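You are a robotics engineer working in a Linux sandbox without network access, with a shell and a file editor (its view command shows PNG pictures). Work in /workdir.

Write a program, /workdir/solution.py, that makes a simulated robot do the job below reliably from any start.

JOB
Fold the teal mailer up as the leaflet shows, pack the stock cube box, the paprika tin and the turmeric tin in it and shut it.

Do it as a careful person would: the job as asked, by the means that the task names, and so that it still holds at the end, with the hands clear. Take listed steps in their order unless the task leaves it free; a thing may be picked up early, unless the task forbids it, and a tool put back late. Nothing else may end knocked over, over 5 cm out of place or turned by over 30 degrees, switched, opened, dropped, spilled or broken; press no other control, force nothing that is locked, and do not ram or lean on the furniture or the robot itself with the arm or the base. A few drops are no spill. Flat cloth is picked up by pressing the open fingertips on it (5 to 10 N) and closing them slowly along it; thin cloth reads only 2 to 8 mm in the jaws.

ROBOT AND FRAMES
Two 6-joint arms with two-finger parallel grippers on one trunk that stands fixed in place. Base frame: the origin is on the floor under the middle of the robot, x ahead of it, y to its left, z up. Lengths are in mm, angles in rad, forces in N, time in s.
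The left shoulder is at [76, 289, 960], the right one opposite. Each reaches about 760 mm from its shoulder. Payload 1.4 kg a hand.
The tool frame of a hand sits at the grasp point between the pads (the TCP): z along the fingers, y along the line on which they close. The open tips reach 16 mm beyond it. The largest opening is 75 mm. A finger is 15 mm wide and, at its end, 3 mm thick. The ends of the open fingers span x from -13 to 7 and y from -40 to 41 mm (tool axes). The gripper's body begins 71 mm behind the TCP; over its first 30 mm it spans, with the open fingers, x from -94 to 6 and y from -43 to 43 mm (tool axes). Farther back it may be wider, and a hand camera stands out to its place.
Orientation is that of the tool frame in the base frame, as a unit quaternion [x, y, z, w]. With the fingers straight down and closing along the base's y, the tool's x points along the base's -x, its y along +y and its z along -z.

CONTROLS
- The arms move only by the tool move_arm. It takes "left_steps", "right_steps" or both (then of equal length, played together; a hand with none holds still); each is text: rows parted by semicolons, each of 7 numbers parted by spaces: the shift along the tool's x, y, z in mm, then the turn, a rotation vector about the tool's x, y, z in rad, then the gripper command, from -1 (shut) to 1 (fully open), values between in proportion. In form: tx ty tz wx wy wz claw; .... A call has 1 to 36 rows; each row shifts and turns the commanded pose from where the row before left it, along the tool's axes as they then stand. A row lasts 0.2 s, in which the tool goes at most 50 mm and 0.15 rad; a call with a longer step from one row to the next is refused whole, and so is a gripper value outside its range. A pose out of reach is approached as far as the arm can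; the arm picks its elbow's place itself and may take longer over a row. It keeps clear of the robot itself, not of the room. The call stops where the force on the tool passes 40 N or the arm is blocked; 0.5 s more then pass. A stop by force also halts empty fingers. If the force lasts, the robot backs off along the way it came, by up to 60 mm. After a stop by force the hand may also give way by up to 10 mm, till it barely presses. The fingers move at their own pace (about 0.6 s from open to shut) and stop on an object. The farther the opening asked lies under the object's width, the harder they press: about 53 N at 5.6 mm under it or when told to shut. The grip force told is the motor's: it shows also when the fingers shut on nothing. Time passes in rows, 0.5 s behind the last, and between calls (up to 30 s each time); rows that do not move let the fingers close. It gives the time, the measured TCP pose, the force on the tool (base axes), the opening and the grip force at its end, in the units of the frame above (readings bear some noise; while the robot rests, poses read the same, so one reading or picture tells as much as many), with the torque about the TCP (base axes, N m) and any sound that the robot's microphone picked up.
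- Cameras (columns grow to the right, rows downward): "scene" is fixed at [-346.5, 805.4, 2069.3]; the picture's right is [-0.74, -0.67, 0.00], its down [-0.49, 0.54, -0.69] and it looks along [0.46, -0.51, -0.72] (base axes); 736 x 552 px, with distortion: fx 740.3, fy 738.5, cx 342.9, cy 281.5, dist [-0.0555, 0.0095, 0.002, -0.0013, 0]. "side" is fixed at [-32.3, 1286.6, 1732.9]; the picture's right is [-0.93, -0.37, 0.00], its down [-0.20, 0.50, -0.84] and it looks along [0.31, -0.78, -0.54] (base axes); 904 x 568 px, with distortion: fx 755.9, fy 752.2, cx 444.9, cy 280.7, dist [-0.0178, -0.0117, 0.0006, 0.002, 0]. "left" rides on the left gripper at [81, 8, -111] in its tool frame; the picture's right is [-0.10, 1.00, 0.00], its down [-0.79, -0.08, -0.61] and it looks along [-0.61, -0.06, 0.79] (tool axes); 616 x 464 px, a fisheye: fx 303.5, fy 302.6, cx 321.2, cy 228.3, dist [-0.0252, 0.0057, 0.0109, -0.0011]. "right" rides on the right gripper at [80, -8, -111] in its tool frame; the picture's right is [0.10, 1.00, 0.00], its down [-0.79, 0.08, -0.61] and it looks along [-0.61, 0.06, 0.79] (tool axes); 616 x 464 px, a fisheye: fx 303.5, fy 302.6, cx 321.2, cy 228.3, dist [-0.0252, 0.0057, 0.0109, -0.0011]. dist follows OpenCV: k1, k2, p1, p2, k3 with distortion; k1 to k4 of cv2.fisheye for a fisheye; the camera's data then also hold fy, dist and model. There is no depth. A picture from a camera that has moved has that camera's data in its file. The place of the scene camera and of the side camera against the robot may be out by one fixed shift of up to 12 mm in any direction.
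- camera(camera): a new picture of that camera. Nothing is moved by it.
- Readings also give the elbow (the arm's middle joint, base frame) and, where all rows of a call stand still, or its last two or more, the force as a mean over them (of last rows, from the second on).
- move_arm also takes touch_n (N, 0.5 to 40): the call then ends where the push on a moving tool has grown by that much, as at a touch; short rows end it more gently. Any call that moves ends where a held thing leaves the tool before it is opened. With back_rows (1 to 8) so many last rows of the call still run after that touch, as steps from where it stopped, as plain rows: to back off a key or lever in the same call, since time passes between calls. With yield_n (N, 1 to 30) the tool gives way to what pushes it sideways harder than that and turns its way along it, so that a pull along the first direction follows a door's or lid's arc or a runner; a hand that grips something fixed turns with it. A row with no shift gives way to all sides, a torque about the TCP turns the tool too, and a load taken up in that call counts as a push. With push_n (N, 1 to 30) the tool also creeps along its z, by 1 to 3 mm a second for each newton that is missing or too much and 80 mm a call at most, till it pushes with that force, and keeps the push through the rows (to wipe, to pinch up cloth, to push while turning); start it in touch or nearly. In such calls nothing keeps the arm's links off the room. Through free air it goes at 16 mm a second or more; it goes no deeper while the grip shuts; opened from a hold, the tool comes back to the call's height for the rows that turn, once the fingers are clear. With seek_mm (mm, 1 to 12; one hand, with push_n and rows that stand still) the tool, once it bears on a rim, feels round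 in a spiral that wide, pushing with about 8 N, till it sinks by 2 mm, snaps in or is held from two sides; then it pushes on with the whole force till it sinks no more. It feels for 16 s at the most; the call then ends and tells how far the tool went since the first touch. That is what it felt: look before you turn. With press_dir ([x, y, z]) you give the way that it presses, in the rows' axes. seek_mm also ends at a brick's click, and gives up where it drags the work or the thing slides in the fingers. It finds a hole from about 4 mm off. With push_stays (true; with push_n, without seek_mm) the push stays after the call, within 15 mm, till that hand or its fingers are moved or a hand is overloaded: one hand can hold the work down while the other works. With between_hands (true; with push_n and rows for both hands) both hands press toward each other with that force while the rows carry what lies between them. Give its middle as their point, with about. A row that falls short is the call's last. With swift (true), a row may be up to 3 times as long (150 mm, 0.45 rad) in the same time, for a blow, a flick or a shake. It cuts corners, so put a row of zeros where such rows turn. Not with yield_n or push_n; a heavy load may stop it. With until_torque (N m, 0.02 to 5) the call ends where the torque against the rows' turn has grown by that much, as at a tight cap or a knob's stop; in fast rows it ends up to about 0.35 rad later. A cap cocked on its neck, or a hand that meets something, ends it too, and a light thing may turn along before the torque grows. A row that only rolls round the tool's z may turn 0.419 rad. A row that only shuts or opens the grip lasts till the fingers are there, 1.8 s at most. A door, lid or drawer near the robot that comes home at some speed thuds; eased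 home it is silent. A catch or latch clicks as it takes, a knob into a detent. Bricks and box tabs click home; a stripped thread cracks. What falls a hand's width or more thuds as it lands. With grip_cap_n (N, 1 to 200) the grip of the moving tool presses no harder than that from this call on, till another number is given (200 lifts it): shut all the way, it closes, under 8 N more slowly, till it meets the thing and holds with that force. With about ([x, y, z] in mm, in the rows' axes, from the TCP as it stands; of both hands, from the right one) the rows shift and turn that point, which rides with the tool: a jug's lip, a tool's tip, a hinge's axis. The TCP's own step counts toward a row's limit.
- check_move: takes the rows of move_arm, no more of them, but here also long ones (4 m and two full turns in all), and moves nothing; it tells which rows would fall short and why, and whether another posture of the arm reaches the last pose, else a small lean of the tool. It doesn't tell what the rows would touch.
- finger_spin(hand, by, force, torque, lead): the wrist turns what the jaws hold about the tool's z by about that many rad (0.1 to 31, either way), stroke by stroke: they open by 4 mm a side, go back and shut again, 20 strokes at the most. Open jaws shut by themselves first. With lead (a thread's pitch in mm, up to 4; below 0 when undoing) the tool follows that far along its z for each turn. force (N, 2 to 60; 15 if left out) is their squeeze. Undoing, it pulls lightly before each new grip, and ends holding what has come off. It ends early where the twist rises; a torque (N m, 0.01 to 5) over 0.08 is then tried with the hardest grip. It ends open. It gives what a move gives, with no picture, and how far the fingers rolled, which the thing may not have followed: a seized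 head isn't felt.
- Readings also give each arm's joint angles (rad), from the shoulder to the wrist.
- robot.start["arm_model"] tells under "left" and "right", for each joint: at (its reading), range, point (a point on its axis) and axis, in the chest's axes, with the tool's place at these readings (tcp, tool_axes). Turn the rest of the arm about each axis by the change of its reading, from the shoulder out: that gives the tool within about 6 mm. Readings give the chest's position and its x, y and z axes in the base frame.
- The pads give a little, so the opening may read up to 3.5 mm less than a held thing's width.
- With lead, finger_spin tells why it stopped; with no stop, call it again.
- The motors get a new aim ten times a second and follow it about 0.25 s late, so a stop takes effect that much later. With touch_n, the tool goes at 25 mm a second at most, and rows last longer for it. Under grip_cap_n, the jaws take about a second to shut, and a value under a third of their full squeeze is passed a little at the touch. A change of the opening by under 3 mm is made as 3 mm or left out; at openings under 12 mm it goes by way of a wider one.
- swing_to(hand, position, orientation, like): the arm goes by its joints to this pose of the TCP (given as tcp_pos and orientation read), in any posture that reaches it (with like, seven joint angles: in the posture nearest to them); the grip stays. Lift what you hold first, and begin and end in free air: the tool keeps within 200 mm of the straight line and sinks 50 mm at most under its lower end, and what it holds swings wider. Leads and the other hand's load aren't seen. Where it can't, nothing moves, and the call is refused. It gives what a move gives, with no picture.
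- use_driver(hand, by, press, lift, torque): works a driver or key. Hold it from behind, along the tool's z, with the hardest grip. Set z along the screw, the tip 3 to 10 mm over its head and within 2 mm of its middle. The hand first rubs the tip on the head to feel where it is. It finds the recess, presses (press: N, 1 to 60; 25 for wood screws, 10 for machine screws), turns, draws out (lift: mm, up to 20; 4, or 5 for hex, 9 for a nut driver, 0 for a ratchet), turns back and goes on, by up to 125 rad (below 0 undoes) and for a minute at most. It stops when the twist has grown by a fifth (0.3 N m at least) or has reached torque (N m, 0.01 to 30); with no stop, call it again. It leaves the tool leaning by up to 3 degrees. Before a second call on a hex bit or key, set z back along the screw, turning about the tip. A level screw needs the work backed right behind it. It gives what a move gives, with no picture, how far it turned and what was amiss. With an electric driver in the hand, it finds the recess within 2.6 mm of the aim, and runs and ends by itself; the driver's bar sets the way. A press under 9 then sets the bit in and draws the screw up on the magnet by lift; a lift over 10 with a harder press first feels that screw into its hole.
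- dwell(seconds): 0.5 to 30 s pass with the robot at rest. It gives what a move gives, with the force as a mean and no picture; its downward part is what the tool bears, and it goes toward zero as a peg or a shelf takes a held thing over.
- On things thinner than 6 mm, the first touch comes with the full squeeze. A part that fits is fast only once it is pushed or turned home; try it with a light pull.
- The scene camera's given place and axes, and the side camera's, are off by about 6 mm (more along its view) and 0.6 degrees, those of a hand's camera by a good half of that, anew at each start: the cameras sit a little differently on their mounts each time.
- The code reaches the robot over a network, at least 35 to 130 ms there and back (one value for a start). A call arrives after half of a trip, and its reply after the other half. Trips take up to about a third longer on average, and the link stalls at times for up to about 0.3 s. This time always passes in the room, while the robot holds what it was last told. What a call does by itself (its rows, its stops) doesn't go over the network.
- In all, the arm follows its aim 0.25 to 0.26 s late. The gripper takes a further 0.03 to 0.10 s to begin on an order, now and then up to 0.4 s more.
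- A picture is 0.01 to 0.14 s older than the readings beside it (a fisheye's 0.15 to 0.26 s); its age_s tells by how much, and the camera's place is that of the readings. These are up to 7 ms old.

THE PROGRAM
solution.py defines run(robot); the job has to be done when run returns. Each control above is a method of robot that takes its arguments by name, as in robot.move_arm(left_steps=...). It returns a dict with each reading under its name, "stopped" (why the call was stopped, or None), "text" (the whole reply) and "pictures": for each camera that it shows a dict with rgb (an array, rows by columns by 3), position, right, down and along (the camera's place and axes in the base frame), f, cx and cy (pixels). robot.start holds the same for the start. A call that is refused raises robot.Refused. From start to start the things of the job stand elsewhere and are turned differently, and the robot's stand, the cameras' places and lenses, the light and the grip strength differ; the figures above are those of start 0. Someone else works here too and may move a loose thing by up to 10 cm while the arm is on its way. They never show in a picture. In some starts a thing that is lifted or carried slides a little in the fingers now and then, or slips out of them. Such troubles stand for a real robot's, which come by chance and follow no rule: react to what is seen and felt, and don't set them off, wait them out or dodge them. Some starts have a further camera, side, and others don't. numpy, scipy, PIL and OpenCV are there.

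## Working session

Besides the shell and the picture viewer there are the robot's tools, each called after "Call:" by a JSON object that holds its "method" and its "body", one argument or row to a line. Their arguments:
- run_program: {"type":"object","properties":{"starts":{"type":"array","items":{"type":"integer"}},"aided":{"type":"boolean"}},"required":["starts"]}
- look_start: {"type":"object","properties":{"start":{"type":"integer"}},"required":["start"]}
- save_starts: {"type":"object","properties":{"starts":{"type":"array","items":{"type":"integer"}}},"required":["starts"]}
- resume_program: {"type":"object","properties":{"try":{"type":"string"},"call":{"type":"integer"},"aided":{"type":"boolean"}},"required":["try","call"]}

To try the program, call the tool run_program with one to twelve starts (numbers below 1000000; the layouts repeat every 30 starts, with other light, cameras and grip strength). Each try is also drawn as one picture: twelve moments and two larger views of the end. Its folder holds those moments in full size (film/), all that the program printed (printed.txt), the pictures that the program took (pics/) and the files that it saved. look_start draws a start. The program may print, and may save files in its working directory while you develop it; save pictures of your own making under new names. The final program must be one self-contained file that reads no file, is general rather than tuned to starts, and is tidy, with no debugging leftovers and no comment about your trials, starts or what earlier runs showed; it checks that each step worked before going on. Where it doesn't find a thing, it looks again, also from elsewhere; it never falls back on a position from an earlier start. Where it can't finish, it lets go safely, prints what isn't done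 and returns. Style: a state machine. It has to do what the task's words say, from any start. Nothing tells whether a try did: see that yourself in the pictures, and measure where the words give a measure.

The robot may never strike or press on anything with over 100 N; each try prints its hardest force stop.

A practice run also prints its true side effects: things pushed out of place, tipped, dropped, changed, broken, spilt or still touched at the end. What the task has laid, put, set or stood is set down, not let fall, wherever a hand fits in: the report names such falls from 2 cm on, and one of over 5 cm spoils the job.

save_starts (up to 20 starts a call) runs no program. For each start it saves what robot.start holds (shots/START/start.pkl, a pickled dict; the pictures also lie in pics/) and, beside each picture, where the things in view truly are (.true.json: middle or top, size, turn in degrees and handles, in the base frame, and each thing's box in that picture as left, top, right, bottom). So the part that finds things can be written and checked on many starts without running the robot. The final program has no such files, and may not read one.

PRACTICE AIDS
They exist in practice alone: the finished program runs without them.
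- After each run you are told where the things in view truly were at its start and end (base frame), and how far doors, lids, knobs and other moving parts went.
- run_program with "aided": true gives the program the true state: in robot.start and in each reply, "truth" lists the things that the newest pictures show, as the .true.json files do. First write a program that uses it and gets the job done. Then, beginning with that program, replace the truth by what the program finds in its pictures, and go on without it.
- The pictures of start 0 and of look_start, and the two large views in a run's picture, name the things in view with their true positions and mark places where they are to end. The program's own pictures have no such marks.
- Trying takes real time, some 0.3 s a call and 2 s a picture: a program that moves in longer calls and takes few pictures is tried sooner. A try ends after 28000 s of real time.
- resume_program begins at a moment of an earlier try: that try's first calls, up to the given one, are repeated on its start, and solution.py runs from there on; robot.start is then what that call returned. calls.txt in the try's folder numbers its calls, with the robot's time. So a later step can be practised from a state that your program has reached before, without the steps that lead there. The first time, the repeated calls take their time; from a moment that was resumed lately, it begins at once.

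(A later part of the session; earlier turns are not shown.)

```bash
cd /workdir; ls; wc -l src/*.py; cat mk.sh lg.sh seg.sh sub.py
```

```text
e.py
g1.py
g2.py
g3.py
guard_data.pkl
guard_fit.pkl
lay.py
lg.sh
lib.py
mk.sh
mont.py
off.py
old
parts.py
pics
pr.sh
rect.py
runs
seg.sh
shots
solution.py
src
start0
sub.py
summ.py
top.py
x_cal.py
x_dev.py
x_f.py
x_pin2.py
x_pin3.py
x_pinch.py
x_util.py
   177 src/a_geom.py
   122 src/b_cam.py
   178 src/c_arm.py
    84 src/d_flat.py
   122 src/e_model.py
   254 src/f_room.py
   341 src/g_hands.py
   369 src/h_folds.py
    58 src/i_goods.py
   122 src/j_pack.py
   165 src/l_look.py
   114 src/m_job.py
    56 src/z_dev.py
  2162 total
#!/bin/bash
# mk.sh exp.py : experiment program = library + aids + experiment
cat src/[a-y]_*.py src/z_dev.py "$@" > solution.py
#!/bin/bash
# lg.sh run : brief log
grep -E "^==|TROUBLE|plan |calib" runs/$1/log.txt | awk '/^==/{printf "\n%s |",$0;next} /plan there/{printf " there %s %s (%s %s %s)",$3,$4,$(NF-2),$(NF-1),$NF;next} /plan/{printf " %s %s",$2,$3;next} {printf " %s",$0}' | sed 's/ real[0-9]*//; s/== //; s/ the / /' | cut -c1-230; echo
#!/bin/bash
# seg.sh run call [count] : log of the step that begins at a call
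awk -v c="[$2]" -v n=${3:-1} '/^==/{if(index($0,c))on=1; if(on&&k++>=n)exit} on' runs/$1/log.txt | sed 's/ real[0-9]*//' | cut -c1-190
def sub(f,a,b,n=1):
    f=f if '/' in f or f.endswith('.py') else __import__('glob').glob(f'/workdir/src/{f}_*.py')[0]
    s=open(f).read();assert s.count(a)>=1,(f,a);open(f,'w').write(s.replace(a,b,n))
```

```bash
cd /workdir; cat src/a_geom.py src/b_cam.py src/c_arm.py
```

```text
import re
from collections import Counter
from enum import Enum
from functools import cached_property, lru_cache, partial
from itertools import accumulate, product

import numpy as np
import cv2
from scipy.ndimage import map_coordinates
from scipy.optimize import least_squares
from scipy.spatial import ConvexHull
from scipy.spatial.transform import Rotation


# ---------------------------------------------------------------- geometry

def vec(*values):
    return np.array(values, float)


def unit(v):
    return np.asarray(v, float) / np.linalg.norm(v)


def capped(v, size):
    return v * min(1.0, size / (np.linalg.norm(v) + 1e-9))


def turn(rotvec):
    return cv2.Rodrigues(np.asarray(rotvec, float))[0]


def rotvec(R):
    return Rotation.from_matrix(R).as_rotvec()


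def rx(degrees):
    return turn([np.radians(degrees), 0, 0])


def ry(degrees):
    return turn([0, np.radians(degrees), 0])


def rz(degrees):
    return turn([0, 0, np.radians(degrees)])


def pose(R=None, p=(0, 0, 0)):
    T = np.eye(4)
    if R is not None:
        T[:3, :3] = R
    T[:3, 3] = p
    return T


def nudge(x):
    """The pose made of a shift x[:3] and a rotation vector x[3:6]."""
    return pose(turn(x[3:6]), x[:3])


def inverse(T):
    return pose(T[:3, :3].T, -T[:3, :3].T @ T[:3, 3])


def carry(T, points):
    """Points moved by a pose, or by each of a stack of poses."""
    points = np.asarray(points, float)
    if T.ndim == 2:
        return points @ T[:3, :3].T + T[:3, 3]
    moved = np.atleast_2d(points) @ T[..., :3, :3].swapaxes(-1, -2) + T[..., None, :3, 3]
    return moved[..., 0, :] if points.ndim == 1 else moved


def blend(A, B, t):
    w = rotvec(A[:3, :3].T @ B[:3, :3])
    return pose(A[:3, :3] @ turn(w * t), A[:3, 3] * (1 - t) + B[:3, 3] * t)


def between(A, B, t):
    """The orientation part of the way from one to another."""
    return blend(pose(A), pose(B), float(np.clip(t, 0, 1)))[:3, :3]


def apart(A, B):
    """Distance in mm and angle in rad between two poses."""
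    cosine = (np.trace(A[:3, :3].T @ B[:3, :3]) - 1) / 2
    return np.linalg.norm(A[:3, 3] - B[:3, 3]), np.arccos(np.clip(cosine, -1, 1))


def sind(degrees):
    return np.sin(np.radians(degrees))


def cosd(degrees):
    return np.cos(np.radians(degrees))


# ---------------------------------------------------------------- kinematics

SIDE = {'left': 1, 'right': -1}
OTHER = {'left': 'right', 'right': 'left'}
DOWN = np.diag([-1.0, 1.0, -1.0])
TIP = vec(0, 0, 16)
LIMITS = np.array([[-2.583, 3.019], [-1.536, 2.059], [0.42, 3.054],
                   [-1.536, 1.536], [0.035, 3.107], [-2.059, 2.059]])


class Chain:
    """One arm as built: joint axes with all joints at zero, and both ways of solving it. Poses and joints may come in stacks."""

    def __init__(self, side):
        y = 300.0 * side
        self.side = side
        self.shoulder = vec(60, y, 960)
        self.points = np.array([[60, y, 919], [80, y, 960], [80, y, 1224],
                                [20, y, 1469], [20, y, 1543], [20, y, 1543]])
        self.axes = np.array([[0, 0, -side], [0, 1, 0], [0, 1, 0],
                              [0, 1, 0], [-side, 0, 0], [0, 1, 0]], float)
        self.tool = pose(np.array([[1, 0, 0], [0, 0, -side], [0, side, 0]]),
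                         [64, y - 166.3 * side, 1543])
        self.twists = np.zeros((6, 4, 4))
        self.twists[:, :3, :3] = np.cross(np.eye(3), self.axes[:, None])
        self.twists[:, :3, 3] = np.cross(self.points, self.axes)

    def links(self, q):
        """How each link has moved from where it is with all joints at zero."""
        q = np.asarray(q).T[..., None, None]
        twists = self.twists if q.ndim == 3 else self.twists[:, None]
        return np.array(list(accumulate(np.eye(4) + np.sin(q) * twists + (1 - np.cos(q)) * (twists @ twists), np.matmul)))

    def forward(self, q):
        """The tool's pose, and a point on each joint's axis with its direction."""
        moved = self.links(q)
        R = np.moveaxis(moved, 0, -3)[..., :3, :]
        return (moved[5] @ self.tool, (R[..., :3] @ self.points[..., None])[..., 0] + R[..., 3],
                (R[..., :3] @ self.axes[..., None])[..., 0])

    def solve(self, T):
        """Joint angles for a tool pose; beyond reach the elbow comes out past its limit."""
        (x, y, z, _), upper, lower = T[..., :3, :].T, 264.0, 252.24
        wrist = (T[..., :3, 3] - self.shoulder).T - 44 * x - 166.3 * z
        heading = np.arctan2(wrist[1], wrist[0])
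        c, s = np.cos(heading), np.sin(heading)
        lean = np.arccos(np.clip(-self.side * (z[1] * c - z[0] * s), -1, 1))
        pitch = np.arctan2(z[0] * c + z[1] * s, z[2]) % (2 * np.pi)
        r, h = np.hypot(wrist[0], wrist[1]) - 20 - 74 * np.sin(pitch), wrist[2] - 74 * np.cos(pitch)
        cosine = (r * r + h * h - upper ** 2 - lower ** 2) / (2 * upper * lower)
        bend = np.arccos(np.clip(cosine, -1, 1)) + np.minimum(0, 1 - cosine)
        lift = np.arctan2(r, h) - np.arctan2(lower * np.sin(bend), upper + lower * np.cos(bend))
        elbow = bend + np.arctan2(60, 245)
        level = np.array([c * np.cos(pitch), s * np.cos(pitch), -np.sin(pitch)])
        roll = -self.side * np.arctan2(-(y * level).sum(0), (x * level).sum(0))
        return np.array([-self.side * heading, lift, elbow, pitch - lift - elbow, lean, roll]).T

    def load(self, q):
        """Roughly the torque of the arm's own weight on each joint, in N m."""
        T, points, axes = self.forward(q)
        masses = ((1, (points[1] + points[2]) / 2, 1.2), (2, (points[2] + points[3]) / 2, 0.9),
                  (3, points[4], 0.8), (5, carry(T, (-34, 0, -96)), 0.75))
        torque = np.zeros(6)
        for last, at, kg in masses:
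            arm = at - points[:last + 1]
            a = axes[:last + 1]
            torque[:last + 1] += 0.00981 * kg * (a[:, 1] * arm[:, 0] - a[:, 0] * arm[:, 1])
        return torque

    def torques(self, q, push):
        """Joint torques for a force at the fingertips; its fourth entry tells how far off their middle it acts."""
        T, points, axes = self.forward(q)
        tip = carry(T, TIP) + T[..., :3, 1] * push[..., 3:]
        return (np.cross(axes, tip[..., None, :] - points) * push[..., None, :3]).sum(-1) / 1000


def leeway(q):
    """How far the nearest joint is from its limit, in rad."""
    return np.minimum(q - LIMITS[:, 0], LIMITS[:, 1] - q).min(-1)


# ---------------------------------------------------------------- cameras

MOUNTS = {'left': nudge(vec(80.4, 7.8, -111.1, -0.497, -0.547, 1.601)),
          'right': nudge(vec(80.3, -8.0, -111.0, -0.534, -0.484, 1.415))}
CELL = 4.0
MAP = np.dstack(np.meshgrid(np.arange(80, 900, CELL), np.arange(-640, 680, CELL), indexing='ij'))


class View:
    """A picture with its lens and the pose of its camera."""

    def __init__(self, picture):
        self.rgb = np.asarray(picture['rgb'])
        self.focal = vec(picture['f'], picture.get('fy', picture['f']))
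        self.centre = vec(picture['cx'], picture['cy'])
        self.dist = np.r_[picture.get('dist', []), np.zeros(5)][:5]
        self.fisheye = picture.get('model') == 'fisheye'
        u, _, vt = np.linalg.svd(np.array([picture[k] for k in ('right', 'down', 'along')], float).T)
        self.pose = pose(u @ vt, picture['position'])
        self.size = self.rgb.shape[1::-1]
        red, green, blue = self.rgb.astype(np.float32).transpose(2, 0, 1)
        self.light = (red + green + blue) / 3
        self.teal = (np.minimum(green, 1.15 * blue) - red) / (self.light + 10)
        self.tints = {name: np.clip((excess / (self.light + 10) - low) / (high - low), 0, 1) for name, excess, low, high in (
            ('stock cube box', green - np.maximum(red, blue), 0.04, 0.38), ('paprika tin', red - np.maximum(green, blue), 0.32, 0.95),
            ('turmeric tin', np.minimum(np.minimum(red, green) - blue, 1.5 * (green - 0.6 * blue) - 0.4 * red), 0.38, 0.7))}
        self.hidden = cv2.dilate(np.float32((self.light < 45) & (self.teal < 0.15) & (sum(self.tints.values()) < 0.3)), None)

    def lens(self, X):
        """Pixels of points given in the camera's own axes."""
        d = self.dist
        if self.fisheye:
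            r = np.hypot(X[..., 0], X[..., 1]) + 1e-9
            angle = np.minimum(np.arctan2(r, X[..., 2]), 1.9)
            s = angle * angle
            flat = X[..., :2] * (angle * (1 + s * (d[0] + s * (d[1] + s * (d[2] + s * d[3])))) / r)[..., None]
        else:
            depth = np.maximum(X[..., 2], 1.0)
            a, b = X[..., 0] / depth, X[..., 1] / depth
            s = np.minimum(a * a + b * b, 2.0)
            k = 1 + s * (d[0] + s * (d[1] + s * d[4]))
            flat = np.stack([a * k + 2 * d[2] * a * b + d[3] * (s + 2 * a * a),
                             b * k + 2 * d[3] * a * b + d[2] * (s + 2 * b * b)], -1)
        return flat * self.focal + self.centre

    def project(self, points, camera=None):
        camera = self.pose if camera is None else camera
        return self.lens((np.asarray(points, float) - camera[:3, 3]) @ camera[:3, :3])

    def hide(self, centres, radii):
        """Mark what some balls cover."""
        local = carry(inverse(self.pose), centres)
        for point, (x, y), radius in zip(local, self.lens(local), radii):
            if point[2] > 0:
                size = self.focal[0] * np.arcsin(min(1.0, radius / np.linalg.norm(point)))
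                cv2.circle(self.hidden, (round(x), round(y)), round(size), 1.0, -1)

    def overhead(self, image, height):
        """An image of this view laid out on the map of the table, as if everything lay at one height."""
        pixels = self.project(np.dstack([MAP, np.full(MAP.shape[:2], height)])).astype(np.float32)
        return cv2.remap(image, pixels, None, cv2.INTER_LINEAR)


def sample(image, pixels, outside=0.0):
    return map_coordinates(image, [pixels[..., 1], pixels[..., 0]], order=1, cval=outside)


def across(view, points, along, camera):
    """Pixels of points on edges, and the edges' unit normals in the picture."""
    pixels = view.project(points, camera)
    tangent = view.project(points + along, camera) - pixels
    normal = np.c_[-tangent[:, 1], tangent[:, 0]]
    return pixels, normal / (np.linalg.norm(normal, axis=1, keepdims=True) + 1e-9)


def find_steps(image, pixels, normals, reach):
    """Along each normal the strongest rise of the image: offset, height, and the values either side."""
    offsets = np.arange(-reach - 1.5, reach + 1.6, 0.25)
    line = sample(image, pixels[:, None] + offsets[None, :, None] * normals[:, None])
    rise = line[:, 12:] - line[:, :-12]
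    best = rise.argmax(1)
    rows = np.arange(len(best))
    window = line[rows[:, None], best[:, None] + np.arange(13)]
    height = rise[rows, best] * (best > 0) * (best < rise.shape[1] - 1)
    share = np.clip((window - window[:, :1]) / np.maximum(height, 1e-6)[:, None], 0, 1)
    where = offsets[best] + 0.25 * (12.5 - share.sum(1))
    return where, height, window[:, 0], window[:, -1]


FINGER_EDGES = (((-6.2, 37.5, 14.6), (-32.1, 37.5, -21.4), 14, -1),
                ((3.9, 37.5, 14.6), (-3.8, 37.5, 14.6), 5, -1),
                ((5.6, 41.3, 13.0), (5.6, 44.4, -4.4), 14, 1),
                ((5.6, 38.2, 14.6), (5.6, 39.5, 14.6), 3, 0))


def find_mount(view, nominal):
    """How a hand camera sits on its tool, from the outline of the open fingertips."""
    points, along, outward = [], [], []
    for side in (-1, 1):
        for a, b, count, facing in FINGER_EDGES:
            a, b = vec(*a) * (1, side, 1), vec(*b) * (1, side, 1)
            points += list(a + np.linspace(0.05, 0.95, count)[:, None] * (b - a))
            along += [unit(b - a)] * count
            outward += [facing * side] * count
    points, along, outward = np.array(points), np.array(along), np.array(outward)
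    x, green = np.zeros(6), view.rgb[..., 1].astype(np.float32)
    for reach in (14, 7, 3, 2):
        pixels, normals = across(view, points, along, nominal @ nudge(x))
        normals *= np.where(outward != 0, np.sign(normals[:, 0] * outward), -np.sign(normals[:, 1]))[:, None]
        where, height, dark, _ = find_steps(np.log(green + 30), pixels, normals, reach)
        if reach < 4:
            where = find_steps(green, pixels, normals, reach)[0]
        good = (height > 0.25) & (dark < np.log(140))
        seen = pixels + where[:, None] * normals

        def misfit(x):
            off = ((view.project(points, nominal @ nudge(x)) - seen) * normals).sum(1)
            return np.r_[off * good / 0.4, x[:3] / 3, x[3:] / 0.005]
        x = least_squares(misfit, x, loss='soft_l1').x
    return x if good.mean() > 0.6 else None


# ---------------------------------------------------------------- arms

FRICTION = np.radians([0.22, 0.72, 0.42, 0.30, 0.38, 0.32])
STIFFNESS = vec(80, 80, 80, 40, 15, 15)
FLEX = np.radians([0.04, 0.04, 0.04, 0.3, 0.6, 0.6])
ERROR_SIZE = np.r_[np.radians([1.0, 1.5, 1.5, 3, 3, 5]), [4, 4, 4], np.radians([0.5, 0.5, 0.5]),
                   np.radians([0.01, 0.1, 0.2, 0.4, 0.4, 0.1]), np.radians([0.08] * 6)]


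class Trouble(Exception):
    """A step did not work out."""


class Arm:
    """One arm with its calibration. Poses are true poses; joint angles are the motors' readings."""

    def __init__(self, hand, reading):
        self.hand = hand
        self.chain = Chain(SIDE[hand])
        self.errors = np.zeros(len(ERROR_SIZE))
        self.mount = MOUNTS[hand]
        self.note(reading)
        self.rebase()
        self.claw = float(np.clip(self.width / 37.5 - 1, -1, 1))

    def note(self, reading):
        self.read = pose(Rotation.from_quat(reading[self.hand + '_orientation']).as_matrix(),
                         reading[self.hand + '_tcp_pos'])
        self.q = np.delete(reading[self.hand + '_joint angles'], 2)
        self.width = reading[self.hand + '_gripper_width']
        self.force = vec(*reading[self.hand + '_ft_force'])

    def rebase(self):
        """Take the place where the arm stands for its command."""
        self.sent, self.aim = self.read, self.q.copy()
        self.lead, self.push, self.torque = np.zeros(6), np.zeros(4), np.zeros(6)

    def strain(self):
        """On which side of its play each joint lies, from -1 to 1."""
        return np.clip((self.chain.solve(self.sent) - self.q - self.torque / STIFFNESS) / (0.5 * FRICTION), -1, 1)

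    def stand(self, errors):
        return pose(p=self.chain.shoulder) @ nudge(errors[6:12]) @ pose(p=-self.chain.shoulder)

    def true_pose(self, q, strain, errors=None, load=None):
        e = self.errors if errors is None else errors
        load = self.chain.load(q) if load is None else load
        return self.stand(e) @ self.chain.forward(q + e[:6] + e[12:18] * load + e[18:] * strain)[0]

    def joints_for(self, T, sag=True):
        e = self.errors
        q = self.chain.solve(inverse(self.stand(e)) @ T) - e[:6]
        return q - e[12:18] * self.chain.load(q) if sag else q

    @property
    def now(self):
        return self.true_pose(self.q - FLEX * self.torque, self.strain())

    @property
    def meant(self):
        return self.true_pose(self.aim, np.zeros(6))

    def order(self, q, push):
        """The pose to command so that the joints come to q while the fingertips push with a force."""
        self.lead = np.clip(self.lead + (q - self.aim) / np.radians(0.12), -1, 1)
        self.aim, self.push = q, push
        self.torque = self.chain.torques(q, push)
        return self.chain.forward(q + (FRICTION - self.errors[18:]) * self.lead + self.torque * (1 / STIFFNESS + FLEX))[0]


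class Step:
    """A waypoint: a tool pose, the force that the fingertips exert there, and the opening in mm."""

    def __init__(self, T, push=(0, 0, 0), width=None, offset=0.0, speed=None):
        self.T, self.push, self.width, self.speed = T, vec(*push, offset), width, speed

    def changed(self, shift=0.0, force=0.0):
        return Step(pose(self.T[:3, :3], self.T[:3, 3] + shift), self.push[:3] + force, self.width, self.push[3], self.speed)

    def towards(self, other, t):
        push = self.push + t * (other.push - self.push)
        return Step(blend(self.T, other.T, t), push[:3], self.width + t * (other.width - self.width), push[3], other.speed)

    def tip(self, T=None):
        return carry(self.T if T is None else T, TIP + (0, self.push[3], 0))


class Body:
    """Both arms, moved along paths of true poses."""

    def __init__(self, robot):
        self.robot = robot
        self.reading = robot.start
        self.arms = {hand: Arm(hand, robot.start) for hand in SIDE}
        self.sounds, self.clicks = [], 0

    def __getitem__(self, hand):
        return self.arms[hand]

    def hear(self, reading):
        self.reading = reading
        for arm in self.arms.values():
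            arm.note(reading)
        heard = [line for line in reading['text'].split('\n') if 'heard' in line]
        self.sounds += heard
        self.clicks += ' '.join(heard).count('click')

    def dwell(self, seconds):
        self.hear(self.robot.dwell(seconds=seconds))

    def play(self, rows, **options):
        """Play rows of (joints, push, claw) for one hand or both. Something slipping from the fingers does not end them."""
        orders = [{hand: (arm.order(*rows[hand][i][:2]), rows[hand][i][2]) if hand in rows else (arm.sent, arm.claw)
                   for hand, arm in self.arms.items()} for i in range(len(next(iter(rows.values()))))]
        slips = 0
        while orders:
            text, left_after = {hand: [] for hand in SIDE}, []
            while len(left_after) < 36 and (not left_after or left_after[-1]):
                rest = left_after[-1] if left_after else orders
                gaps = [apart(self[hand].sent, T) for hand, (T, _) in rest[0].items()]
                parts = int(max(max(mm / 48, rad / 0.145) for mm, rad in gaps)) + 1
                for hand, (T, claw) in rest[0].items():
                    arm, T = self[hand], blend(self[hand].sent, T, 1 / parts)
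                    D = inverse(arm.sent) @ T
                    text[hand].append(' '.join(f'{v:.5f}' for v in (*D[:3, 3], *rotvec(D[:3, :3]), claw)))
                    arm.sent, arm.claw = T, claw
                left_after.append(rest[parts == 1:])
            self.hear(self.robot.move_arm(**{hand + '_steps': ';'.join(text[hand]) for hand in SIDE}, **options))
            short = [line for line in self.reading['text'].split('\n') if 'out of reach' in line]
            stop = short[0] if short else self.reading['stopped']
            slipped = re.search(r'row (\d+).*left the tool', stop or '')
            if slipped and slips < 5:
                slips, orders = slips + 1, ([orders] + left_after)[int(slipped[1]) - 1]
                for arm in self.arms.values():
                    arm.sent = arm.read
            elif stop:
                for arm in self.arms.values():
                    arm.rebase()
                raise Trouble(stop)
            else:
                orders = left_after[-1]

    def move(self, paths, speed=90, spin=0.6, by_joints=False, **options):
        """Take hands through lists of waypoints, in step with each other."""
        paths = {hand: [s if isinstance(s, Step) else Step(s) for s in (p if isinstance(p, list) else [p])]
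                 for hand, p in paths.items()}
        rows = {hand: [] for hand in paths}
        last = {hand: (self[hand].meant, self[hand].aim, self[hand].push, self[hand].claw) for hand in paths}
        for i in range(max(map(len, paths.values()))):
            goals = {hand: path[min(i, len(path) - 1)] for hand, path in paths.items()}
            count = 1
            for hand, goal in goals.items():
                mm, rad = apart(last[hand][0], goal.T)
                newton = np.linalg.norm((goal.push - last[hand][2])[:3])
                pace = goal.speed or speed
                count = max(count, int(np.ceil(max((mm + newton) / pace, rad / spin, newton / 15) / 0.2)) + 3 * by_joints)
            for hand, goal in goals.items():
                T, q, push, claw = last[hand]
                end = self[hand].joints_for(goal.T)
                shut = claw if goal.width is None else float(np.clip(goal.width / 37.5 - 1, -1, 1))
                for t in np.arange(1, count + 1) / count:
                    joints = q + (end - q) * t * t * (3 - 2 * t) if by_joints else self[hand].joints_for(blend(T, goal.T, t))
                    if leeway(joints) < min(0.0, leeway(q)):
                        raise Trouble(f'the {hand} hand cannot reach {np.round(goal.T[:3, 3])}')
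                    rows[hand].append((joints, push + (goal.push - push) * t, claw + (shut - claw) * t))
                last[hand] = (goal.T, end, goal.push, shut)
        self.play(rows, **options)

    def look(self, camera):
        view = View(self.robot.camera(camera=camera)['pictures'][camera])
        view.name = camera
        if camera in SIDE:
            arm = self[camera]
            view.q, view.strain, view.width = arm.q.copy(), arm.strain(), arm.width
            view.pose = arm.now @ arm.mount
        return view
```

```bash
cd /workdir; cat src/d_flat.py src/e_model.py; cat src/l_look.py
```

```text
HALF_OUTLINE = [(-117, 10), (-117, 95), (-114.5, 95), (-112, 127), (-99, 150), (-66, 150), (-64, 148), (-64, 97),
                (-60, 97), (-60, 157), (-56, 157), (-53, 219), (53, 219), (56, 157), (60, 157), (60, 97), (64, 97),
                (64, 148), (66, 150), (99, 150), (112, 127), (114.5, 95), (117, 95), (117, 88), (121, 88),
                (125, 101), (135, 114), (150, 126), (167, 136), (207, 136), (224, 88), (232, 88), (232, 83), (265, 83), (277, 77), (283, 63)]
OUTLINE = np.array(HALF_OUTLINE + [(u, -v) for u, v in HALF_OUTLINE[::-1]], float)
CARD = 2.5
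TABLE = 740.0


def outline_points():
    points, along = [], []
    for a, b in zip(OUTLINE[:-1], OUTLINE[1:]):
        length = np.linalg.norm(b - a)
        slit = max(abs(abs(a[0]) - 62), abs(abs(b[0]) - 62)) < 3
        if length > 22 and not slit:
            t = np.arange(3, length - 2, 4)[:, None] / length
            points += list(a + t * (b - a))
            along += [(b - a) / length] * len(t)
    count = len(points)
    return np.c_[points, np.full(count, CARD)], np.c_[along, np.zeros(count)]


def find_blank(views, yaws=range(-180, 180, 4)):
    """The place where the flat blank's shape fits the teal in some pictures best, and the share of it that is seen there."""
    teal = np.max([view.overhead(np.clip(5 * view.teal - 0.75, 0, 1), TABLE) for view in views], 0)
    seen = np.max([view.overhead(np.float32(view.light > 50), TABLE) for view in views], 0)
    found, half = [], 80
    for yaw in yaws:
        shape = np.zeros((2 * half + 1,) * 2, np.float32)
        cv2.fillPoly(shape, [np.int32(np.round((OUTLINE @ rz(yaw)[:2, :2].T)[:, ::-1] / CELL + half))], 1.0)
        score = cv2.filter2D(2 * teal - seen, -1, 2 * shape - cv2.dilate(shape, np.ones((13, 13))), borderType=cv2.BORDER_CONSTANT)
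        found.append((score.max() / shape.sum(), *MAP.reshape(-1, 2)[score.argmax()], yaw))
    share, *place = max(found)
    return vec(*place), share


def camera_over_blank(view, camera, reaches=(30, 18, 9, 4, 2, 2)):
    """Refine a camera's pose in the flat blank's frame. Gives the pose, its weight and the count of edge points."""
    points, along = outline_points()
    x = np.zeros(6)
    for reach in reaches:
        guess = camera @ nudge(x)
        pixels, normals = across(view, points, along, guess)
        inward = view.project(points - np.cross((0, 0, 1), along), guess) - pixels
        normals *= np.sign((inward * normals).sum(1))[:, None]
        where, height, _, _ = find_steps(view.teal, pixels, normals, reach)
        seen = pixels + where[:, None] * normals
        good = (height > 0.12) & (sample(view.light, seen - 3 * normals) > 0.9 * sample(view.light, seen + 3 * normals))
        if good.sum() < 30:
            return camera, None, 0

        def misfit(x):
            off = ((view.project(points[good], camera @ nudge(x)) - seen[good]) * normals[good]).sum(1)
            return np.r_[off, x[:3] / 30, x[3:] / 0.2]
        fit = least_squares(misfit, x, loss='cauchy', f_scale=max(0.6, reach / 5))
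        x = fit.x
    spread = np.linalg.inv(fit.jac.T @ fit.jac) * 0.5 ** 2 + np.diag([0.3 ** 2] * 3 + [0.002 ** 2] * 3)
    return camera @ nudge(x), np.linalg.cholesky(np.linalg.inv(spread)).T, int((abs(fit.fun[:-6]) < 0.8).sum())


def frame_of(place):
    return pose(rz(place[2]), (place[0], place[1], TABLE))


def calibrate(body, shots, place):
    """Fit both arms' errors and the blank's place to pictures of the flat blank."""
    size = len(ERROR_SIZE)
    loads = [body[view.name].chain.load(view.q) for view, _, _ in shots]

    def misfit(x):
        blank, out = frame_of(place + x[:3]), [x[3:], x[:3] / 100]
        for (view, camera, weight), load in zip(shots, loads):
            arm = body[view.name]
            errors = (x[3:3 + size] if view.name == 'left' else x[3 + size:]) * ERROR_SIZE
            D = inverse(blank @ camera) @ arm.true_pose(view.q, view.strain, errors, load) @ arm.mount
            out.append(weight @ np.r_[D[:3, 3], cv2.Rodrigues(D[:3, :3])[0].ravel()])
        return np.concatenate(out)
    fit = least_squares(misfit, np.zeros(3 + 2 * size), loss='soft_l1', f_scale=2.0, max_nfev=15)
    fit = least_squares(misfit, fit.x, loss='cauchy', f_scale=2.5, max_nfev=10)
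    body['left'].errors = fit.x[3:3 + size] * ERROR_SIZE
    body['right'].errors = fit.x[3 + size:] * ERROR_SIZE
    return place + fit.x[:3], np.linalg.norm(fit.fun[3 + 2 * size:].reshape(-1, 6), axis=1)


# ---------------------------------------------------------------- the mailer

def mirror(points):
    return [(u, -v) for u, v in points[::-1]]


def cut_panels():
    """Name: parent, hinge and outline of each panel in the flat blank (u to the lid, v to the left)."""
    panels = {}

    def add(name, parent, origin, heading, outline):
        panels[name] = (parent, pose(rz(heading), (*origin, 1.5)), np.array(outline, float))

    for name, parent, u, half in (
            ('floor', None, 0, [(-59, 98.2), (59, 98.2)]),
            ('front', 'floor', -59, [(-107, 3), (-110, 7), (-117, 10), (-117, 95), (-59, 95)]),
            ('back', 'floor', 59, [(59, 95), (117, 95)]),
            ('lid', 'back', 117, [(117, 88), (231.5, 88)]),
            ('flap', 'lid', 231.5, [(231.5, 83), (265, 83), (277, 77), (283, 63)])):
        add(name, parent, (u, 0), 180 * (u < 0), half + mirror(half))
    ear = [(64, 95), (64, 148), (66, 150), (99, 150), (112, 127), (114.5, 95)]
    for name, parent, v, outline in (
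            ('front ear', 'front', 95, [(-u, v) for u, v in ear[::-1]]),
            ('back ear', 'back', 95, ear),
            ('outer', 'floor', 98.2, [(-60, 98.2), (-60, 156.3), (60, 156.3), (60, 98.2)]),
            ('top', 'outer', 156.3, [(-57, 156.3), (-56, 163.2), (56, 163.2), (57, 156.3)]),
            ('inner', 'top', 163.2, [(-56, 163.2), (-53, 219), (53, 219), (56, 163.2)]),
            ('wing', 'lid', 87, [(121, 87), (125, 101), (135, 114), (150, 126), (167, 136), (207, 136), (224, 87)])):
        for hand, s in SIDE.items():
            add(f'{hand} {name}', parent if parent in panels else f'{hand} {parent}', (0, s * v), 90 * s,
                outline if s > 0 else mirror(outline))
    return panels


PANELS = cut_panels()


@lru_cache(4096)
def creased(name, angle):
    """How a panel is moved against its parent when their crease is folded by an angle."""
    hinge = PANELS[name][1]
    return hinge @ pose(ry(-angle)) @ inverse(hinge)


def rim(outline, spacing):
    """Points round an outline, with the direction of the edge at each."""
    points, along = [], []
    for a, b in zip(outline, np.roll(outline, -1, 0)):
        count = int(np.ceil(np.linalg.norm(b - a) / spacing))
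        points += list(a + np.arange(count)[:, None] / count * (b - a))
        along += [unit(b - a)] * count
    return np.array(points), np.array(along)


def cover(outline, height):
    """Points on an outline and spread over its inside."""
    low, high = outline.min(0), outline.max(0)
    grid = [(u, v) for u in np.arange(low[0] + 9, high[0], 13) for v in np.arange(low[1] + 9, high[1], 13)
            if cv2.pointPolygonTest(outline.astype(np.float32), (float(u), float(v)), True) > 4]
    points = np.vstack([rim(outline, 6)[0], np.reshape(grid, (-1, 2))])
    return np.c_[points, np.full(len(points), height)]


COVERS = {name: cover(panel[2], 1.5) for name, panel in PANELS.items()}


class Mailer:
    """Where the mailer is (x, y, yaw in degrees) and how far each panel is folded."""

    def __init__(self, place, angles=None, yielding=(), raised=np.eye(4)):
        self.place, self.yielding, self.raised = vec(*place), yielding, raised
        self.angles = dict(angles or dict.fromkeys(PANELS, 0.0))
        self.frame = frame_of(self.place) @ raised
        self.folds, self.variants, self.berth = {None: self.frame}, {}, None

    def variant(self, place, changes, yielding, raised):
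        key = (tuple(place), tuple(changes.items()), yielding, raised.tobytes())
        if key not in self.variants:
            self.variants[key] = Mailer(place, {**self.angles, **changes}, yielding, raised)
        return self.variants[key]

    def bent(self, changes, yielding=()):
        """The same mailer with other angles; yielding panels are ones that a finger may push aside."""
        return self.variant(self.place, changes, yielding, self.raised)

    def moved(self, place, lift=0.0):
        return self.variant(place, {}, self.yielding, pose(p=(0, 0, lift)))

    def tipped(self, name, angle):
        """The same mailer tipped up about a crease of its floor, with the panel beyond it left on the table."""
        hinge = PANELS[name][1]
        return self.variant(self.place, {name: angle}, ('flap',), hinge @ pose(ry(angle)) @ inverse(hinge))

    def fold(self, name):
        """The pose that takes a panel from the flat blank to where it is in the room."""
        if name not in self.folds:
            self.folds[name] = self.fold(PANELS[name][0]) @ creased(name, self.angles[name])
        return self.folds[name]

    def spot(self, name, u, v, w=0.0):
        """A point of a panel: w is 0 on its outer face and 3 on its inner face."""
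        return carry(self.fold(name), (u, v, w))

    def inward(self, name):
        return self.fold(name)[:3, 2]

    def way(self, u, v, w):
        return self.frame[:3, :3] @ vec(u, v, w)

    def holds(self, point):
        u, v, w = carry(inverse(self.frame), point)
        return abs(u) < 52 and abs(v) < 85 and w < 55

    @cached_property
    def cloud(self):
        return np.vstack([carry(self.fold(name), COVERS[name]) for name in PANELS if name not in self.yielding])

    @cached_property
    def tall(self):
        return self.cloud[::3][self.cloud[::3, 2] > TABLE + 45]


# ---------------------------------------------------------------- looking

def lookout(hand, target, heading, elevation, distance):
    """The step in which a hand's camera has a target in plain view above the fingertips."""
    camera = target - distance * rz(heading) @ vec(cosd(elevation), 0, -sind(elevation))
    return Step(pose(leaning(heading, 76 - elevation), camera) @ pose(p=-MOUNTS[hand][:3, 3]), width=75.0)


def share_in_view(camera, place):
    """How much of the flat blank's outline a hand's camera would see above the fingers."""
    x, y, z = carry(inverse(camera) @ frame_of(place), outline_points()[0]).T
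    return np.mean((np.abs(np.arctan2(x, z)) < 0.9) & (np.abs(np.arctan2(y, z) + 0.2) < 0.55))


class Looker(Packer):
    """Finds the mailer and the goods, and keeps track of them."""

    def __init__(self, body):
        super().__init__(body)
        self.fixed = {name: None for name in ('scene', 'side') if name in body.robot.start['pictures']}
        self.last_seen = self.surveyed = None

    def view(self, camera):
        view = self.body.look(camera)
        if self.fixed.get(camera) is not None:
            view.pose = self.fixed[camera]
        for hand, arm in self.body.arms.items():
            centres = carry(arm.stand(arm.errors), balls(arm.chain, (arm.q + arm.errors[:6])[None], np.array([arm.width]))[0])
            if hand != camera:
                view.hide(centres, RADII + 6)
        return view

    def park(self):
        for hand in SIDE if self.mailer else ():
            if self.body[hand].now[2, 3] < TABLE + 68:
                self.rest(hand)
        self.go({hand: [Step(pose(DOWN, (270, 400 * s, 950)), width=75.0)] for hand, s in SIDE.items()}, speed=200, by_joints=True)

    def locate_blank(self):
        """The blank's rough place from the fixed cameras, or else from the hands' cameras."""
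        views = [self.view(name) for name in self.fixed]
        place, share = find_blank(views)
        for hand, s in SIDE.items():
            if share < 0.8:
                self.go({hand: lookout(hand, vec(460, 100 * s, TABLE), -35 * s, 55, 450)}, speed=200, by_joints=True)
                views.append(self.view(hand))
                self.park()
                place, share = find_blank(views)
        if share < 0.8:
            raise Trouble('the flat mailer is nowhere to be seen')
        return place, views

    def study_blank(self, hand, place):
        """Pictures of the blank from many attitudes of a hand, each with the camera's pose over the blank. They also show the camera's mount."""
        arm, s, rng, middle = self.body[hand], SIDE[hand], np.random.default_rng(1), vec(*place[:2], TABLE)
        near = middle + (arm.chain.shoulder - middle) * LEVEL * max(0, 1 - 560 / np.linalg.norm((middle - arm.chain.shoulder) * LEVEL))
        poses = [lookout(hand, middle + 60 * UP, heading * s, 55, 400).T for heading in (-60, -35)]
        poses += [pose(leaning(rng.uniform(-70, 70) + 10 - 20 * s, rng.uniform(-15, 40)) @ rx(rng.uniform(-25, 25)),
                       near + rng.uniform((-60, -120, 70), (90, 120, 130))) for _ in range(400)]
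        poses = [T for T in poses if share_in_view(T @ arm.mount, place) > 0.4]
        poses = [T for T in poses if leeway(arm.joints_for(T)) > 0.12][:10]
        shots, mounts = [], []
        while poses:
            T = poses.pop(np.argmin([np.abs(arm.joints_for(T) - arm.q).max() for T in poses]))
            self.go({hand: [T, T]}, speed=200, spin=0.7, by_joints=True)
            view = self.view(hand)
            seen = find_blank([view], place[2] + np.arange(-9, 10, 3))[0]
            camera, weight, count = camera_over_blank(view, inverse(frame_of(seen)) @ view.pose)
            shots += [(view, camera, weight)] * (count > 60)
            mounts.append(find_mount(view, MOUNTS[hand]))
        mounts = [mount for mount in mounts if mount is not None]
        if len(shots) < 6 or not mounts:
            raise Trouble(f'the {hand} camera sees too little of the mailer')
        arm.mount = MOUNTS[hand] @ nudge(np.median(mounts, 0))
        self.park()
        return shots

    def survey(self):
        """The flat blank is the ruler by which both arms and all cameras are set right."""
        self.park()
        place, _ = self.locate_blank()
        shots = self.study_blank('left', place) + self.study_blank('right', place)
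        after, views = self.locate_blank()
        if np.linalg.norm(after - place) > 9:
            raise Moved('the mailer has moved')
        place, misfit = calibrate(self.body, shots, place)
        self.note(f'calibrated {place} {np.round(misfit).astype(int)}')
        for view in views[:len(self.fixed)]:
            camera, _, count = camera_over_blank(view, inverse(frame_of(find_blank([view], [place[2]])[0])) @ view.pose)
            if count > 120:
                self.fixed[view.name] = frame_of(place) @ camera
        self.mailer = self.last_seen = self.surveyed = Mailer(place)
        if self.room.board is None:
            self.room.edge, self.room.far = self.mailer.cloud[:, 0].min() + 10, max(self.mailer.cloud[:, 0].max() + 10, 650)
            self.search_goods(GOODS)
            self.room.board = BOARD.at(pose(self.goods[BOX].T[:3, :3], self.goods['paprika tin'].T[:3, 3] - 16 * UP))

    def support(self, spot):
        """The height of what lies under a point of the map."""
        point = vec(*spot, TABLE + 6)
        return TABLE + (3 if self.mailer.holds(point) else 12 if not self.room.board or self.room.board.gap(point) < 0 else 0)

    def trusted(self):
        return [self.view(name) for name, camera in self.fixed.items() if camera is not None]

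    def track_good(self, name, views):
        """Find a thing where it was, or else anywhere in reach. Tells whether it was seen."""
        share, T = fit_good(views, name, self.goods[name].T[:3, 3]) if name in self.goods else (0, None)
        if share < 0.5:
            reach = np.linalg.norm(MAP - self.body['right'].chain.shoulder[:2], axis=2) < 760
            T = find_good(views, name, reach & (MAP[..., 0] > self.room.edge - 60), self.support)
        if T is not None:
            self.goods[name] = GOODS[name].at(T)
        return T is not None

    def search_goods(self, names):
        """Look for things with the right hand's camera from one place after another till all are found."""
        names, shoulder = list(names), self.body['right'].chain.shoulder
        targets = [self.goods[name].T[:3, 3] for name in names if name in self.goods][:1]
        for target in targets + [vec(x, y, TABLE) for x, y in ((480, -200), (420, 40), (420, -380), (600, -60))]:
            if names:
                step = lookout('right', target, heading_of(target - shoulder), 58, 360)
                try:
                    self.make_room('right', [step])
                    self.travel('right', step.T, step.width)
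                except Blocked:
                    continue
                views = [self.view('right')] + self.trusted()
                names = [name for name in names if not self.track_good(name, views)]
        if names:
            raise Trouble(f'the {names[0]} is nowhere to be seen')

    def sight_good(self, name):
        if not self.track_good(name, [self.view('right')]):
            raise Moved(f'the {name} is not under the hand')
        return self.goods[name].T

    def inspect(self):
        """Look at the mailer with both hands from its front corners, and at the goods."""
        m, self.room.in_hand = self.mailer, None
        target = m.spot('floor', 25, 0, 25 + 55 * sind(m.angles['back']) * cosd(m.angles['lid']))

        def build(p):
            return [(m, {hand: lookout(hand, target, 0.5 * m.place[2] - s * p[hand], p['elevation'], p['distance']) for hand, s in SIDE.items()})]
        free = {'left': (48, 10), 'right': (48, 10), 'elevation': (54, 4), 'distance': (400, 30)}
        self.arrive(build(self.room.best(build, free)[2])[0][1])
        views = [self.view(hand) for hand in SIDE] + self.trusted()
        self.perceive(views)
        return [name for name in GOODS if not self.track_good(name, views)]

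    def perceive(self, views):
        self.mailer = self.judge(views)
        motion = self.mailer.frame @ inverse(self.last_seen.frame)
        self.goods.update({name: thing.at(motion @ thing.T) for name, thing in self.goods.items() if self.last_seen.holds(thing.T[:3, 3])})
        self.last_seen = self.mailer

    def confirm(self, hands):
        """Make sure that the mailer still lies where the hands have come for it."""
        expected = self.mailer
        self.perceive([self.view(hand) for hand in hands] + self.trusted()[:1])
        if np.abs(self.mailer.place - expected.place).max() > 6:
            raise Moved('the mailer has moved')
        self.mailer = self.last_seen = expected
```

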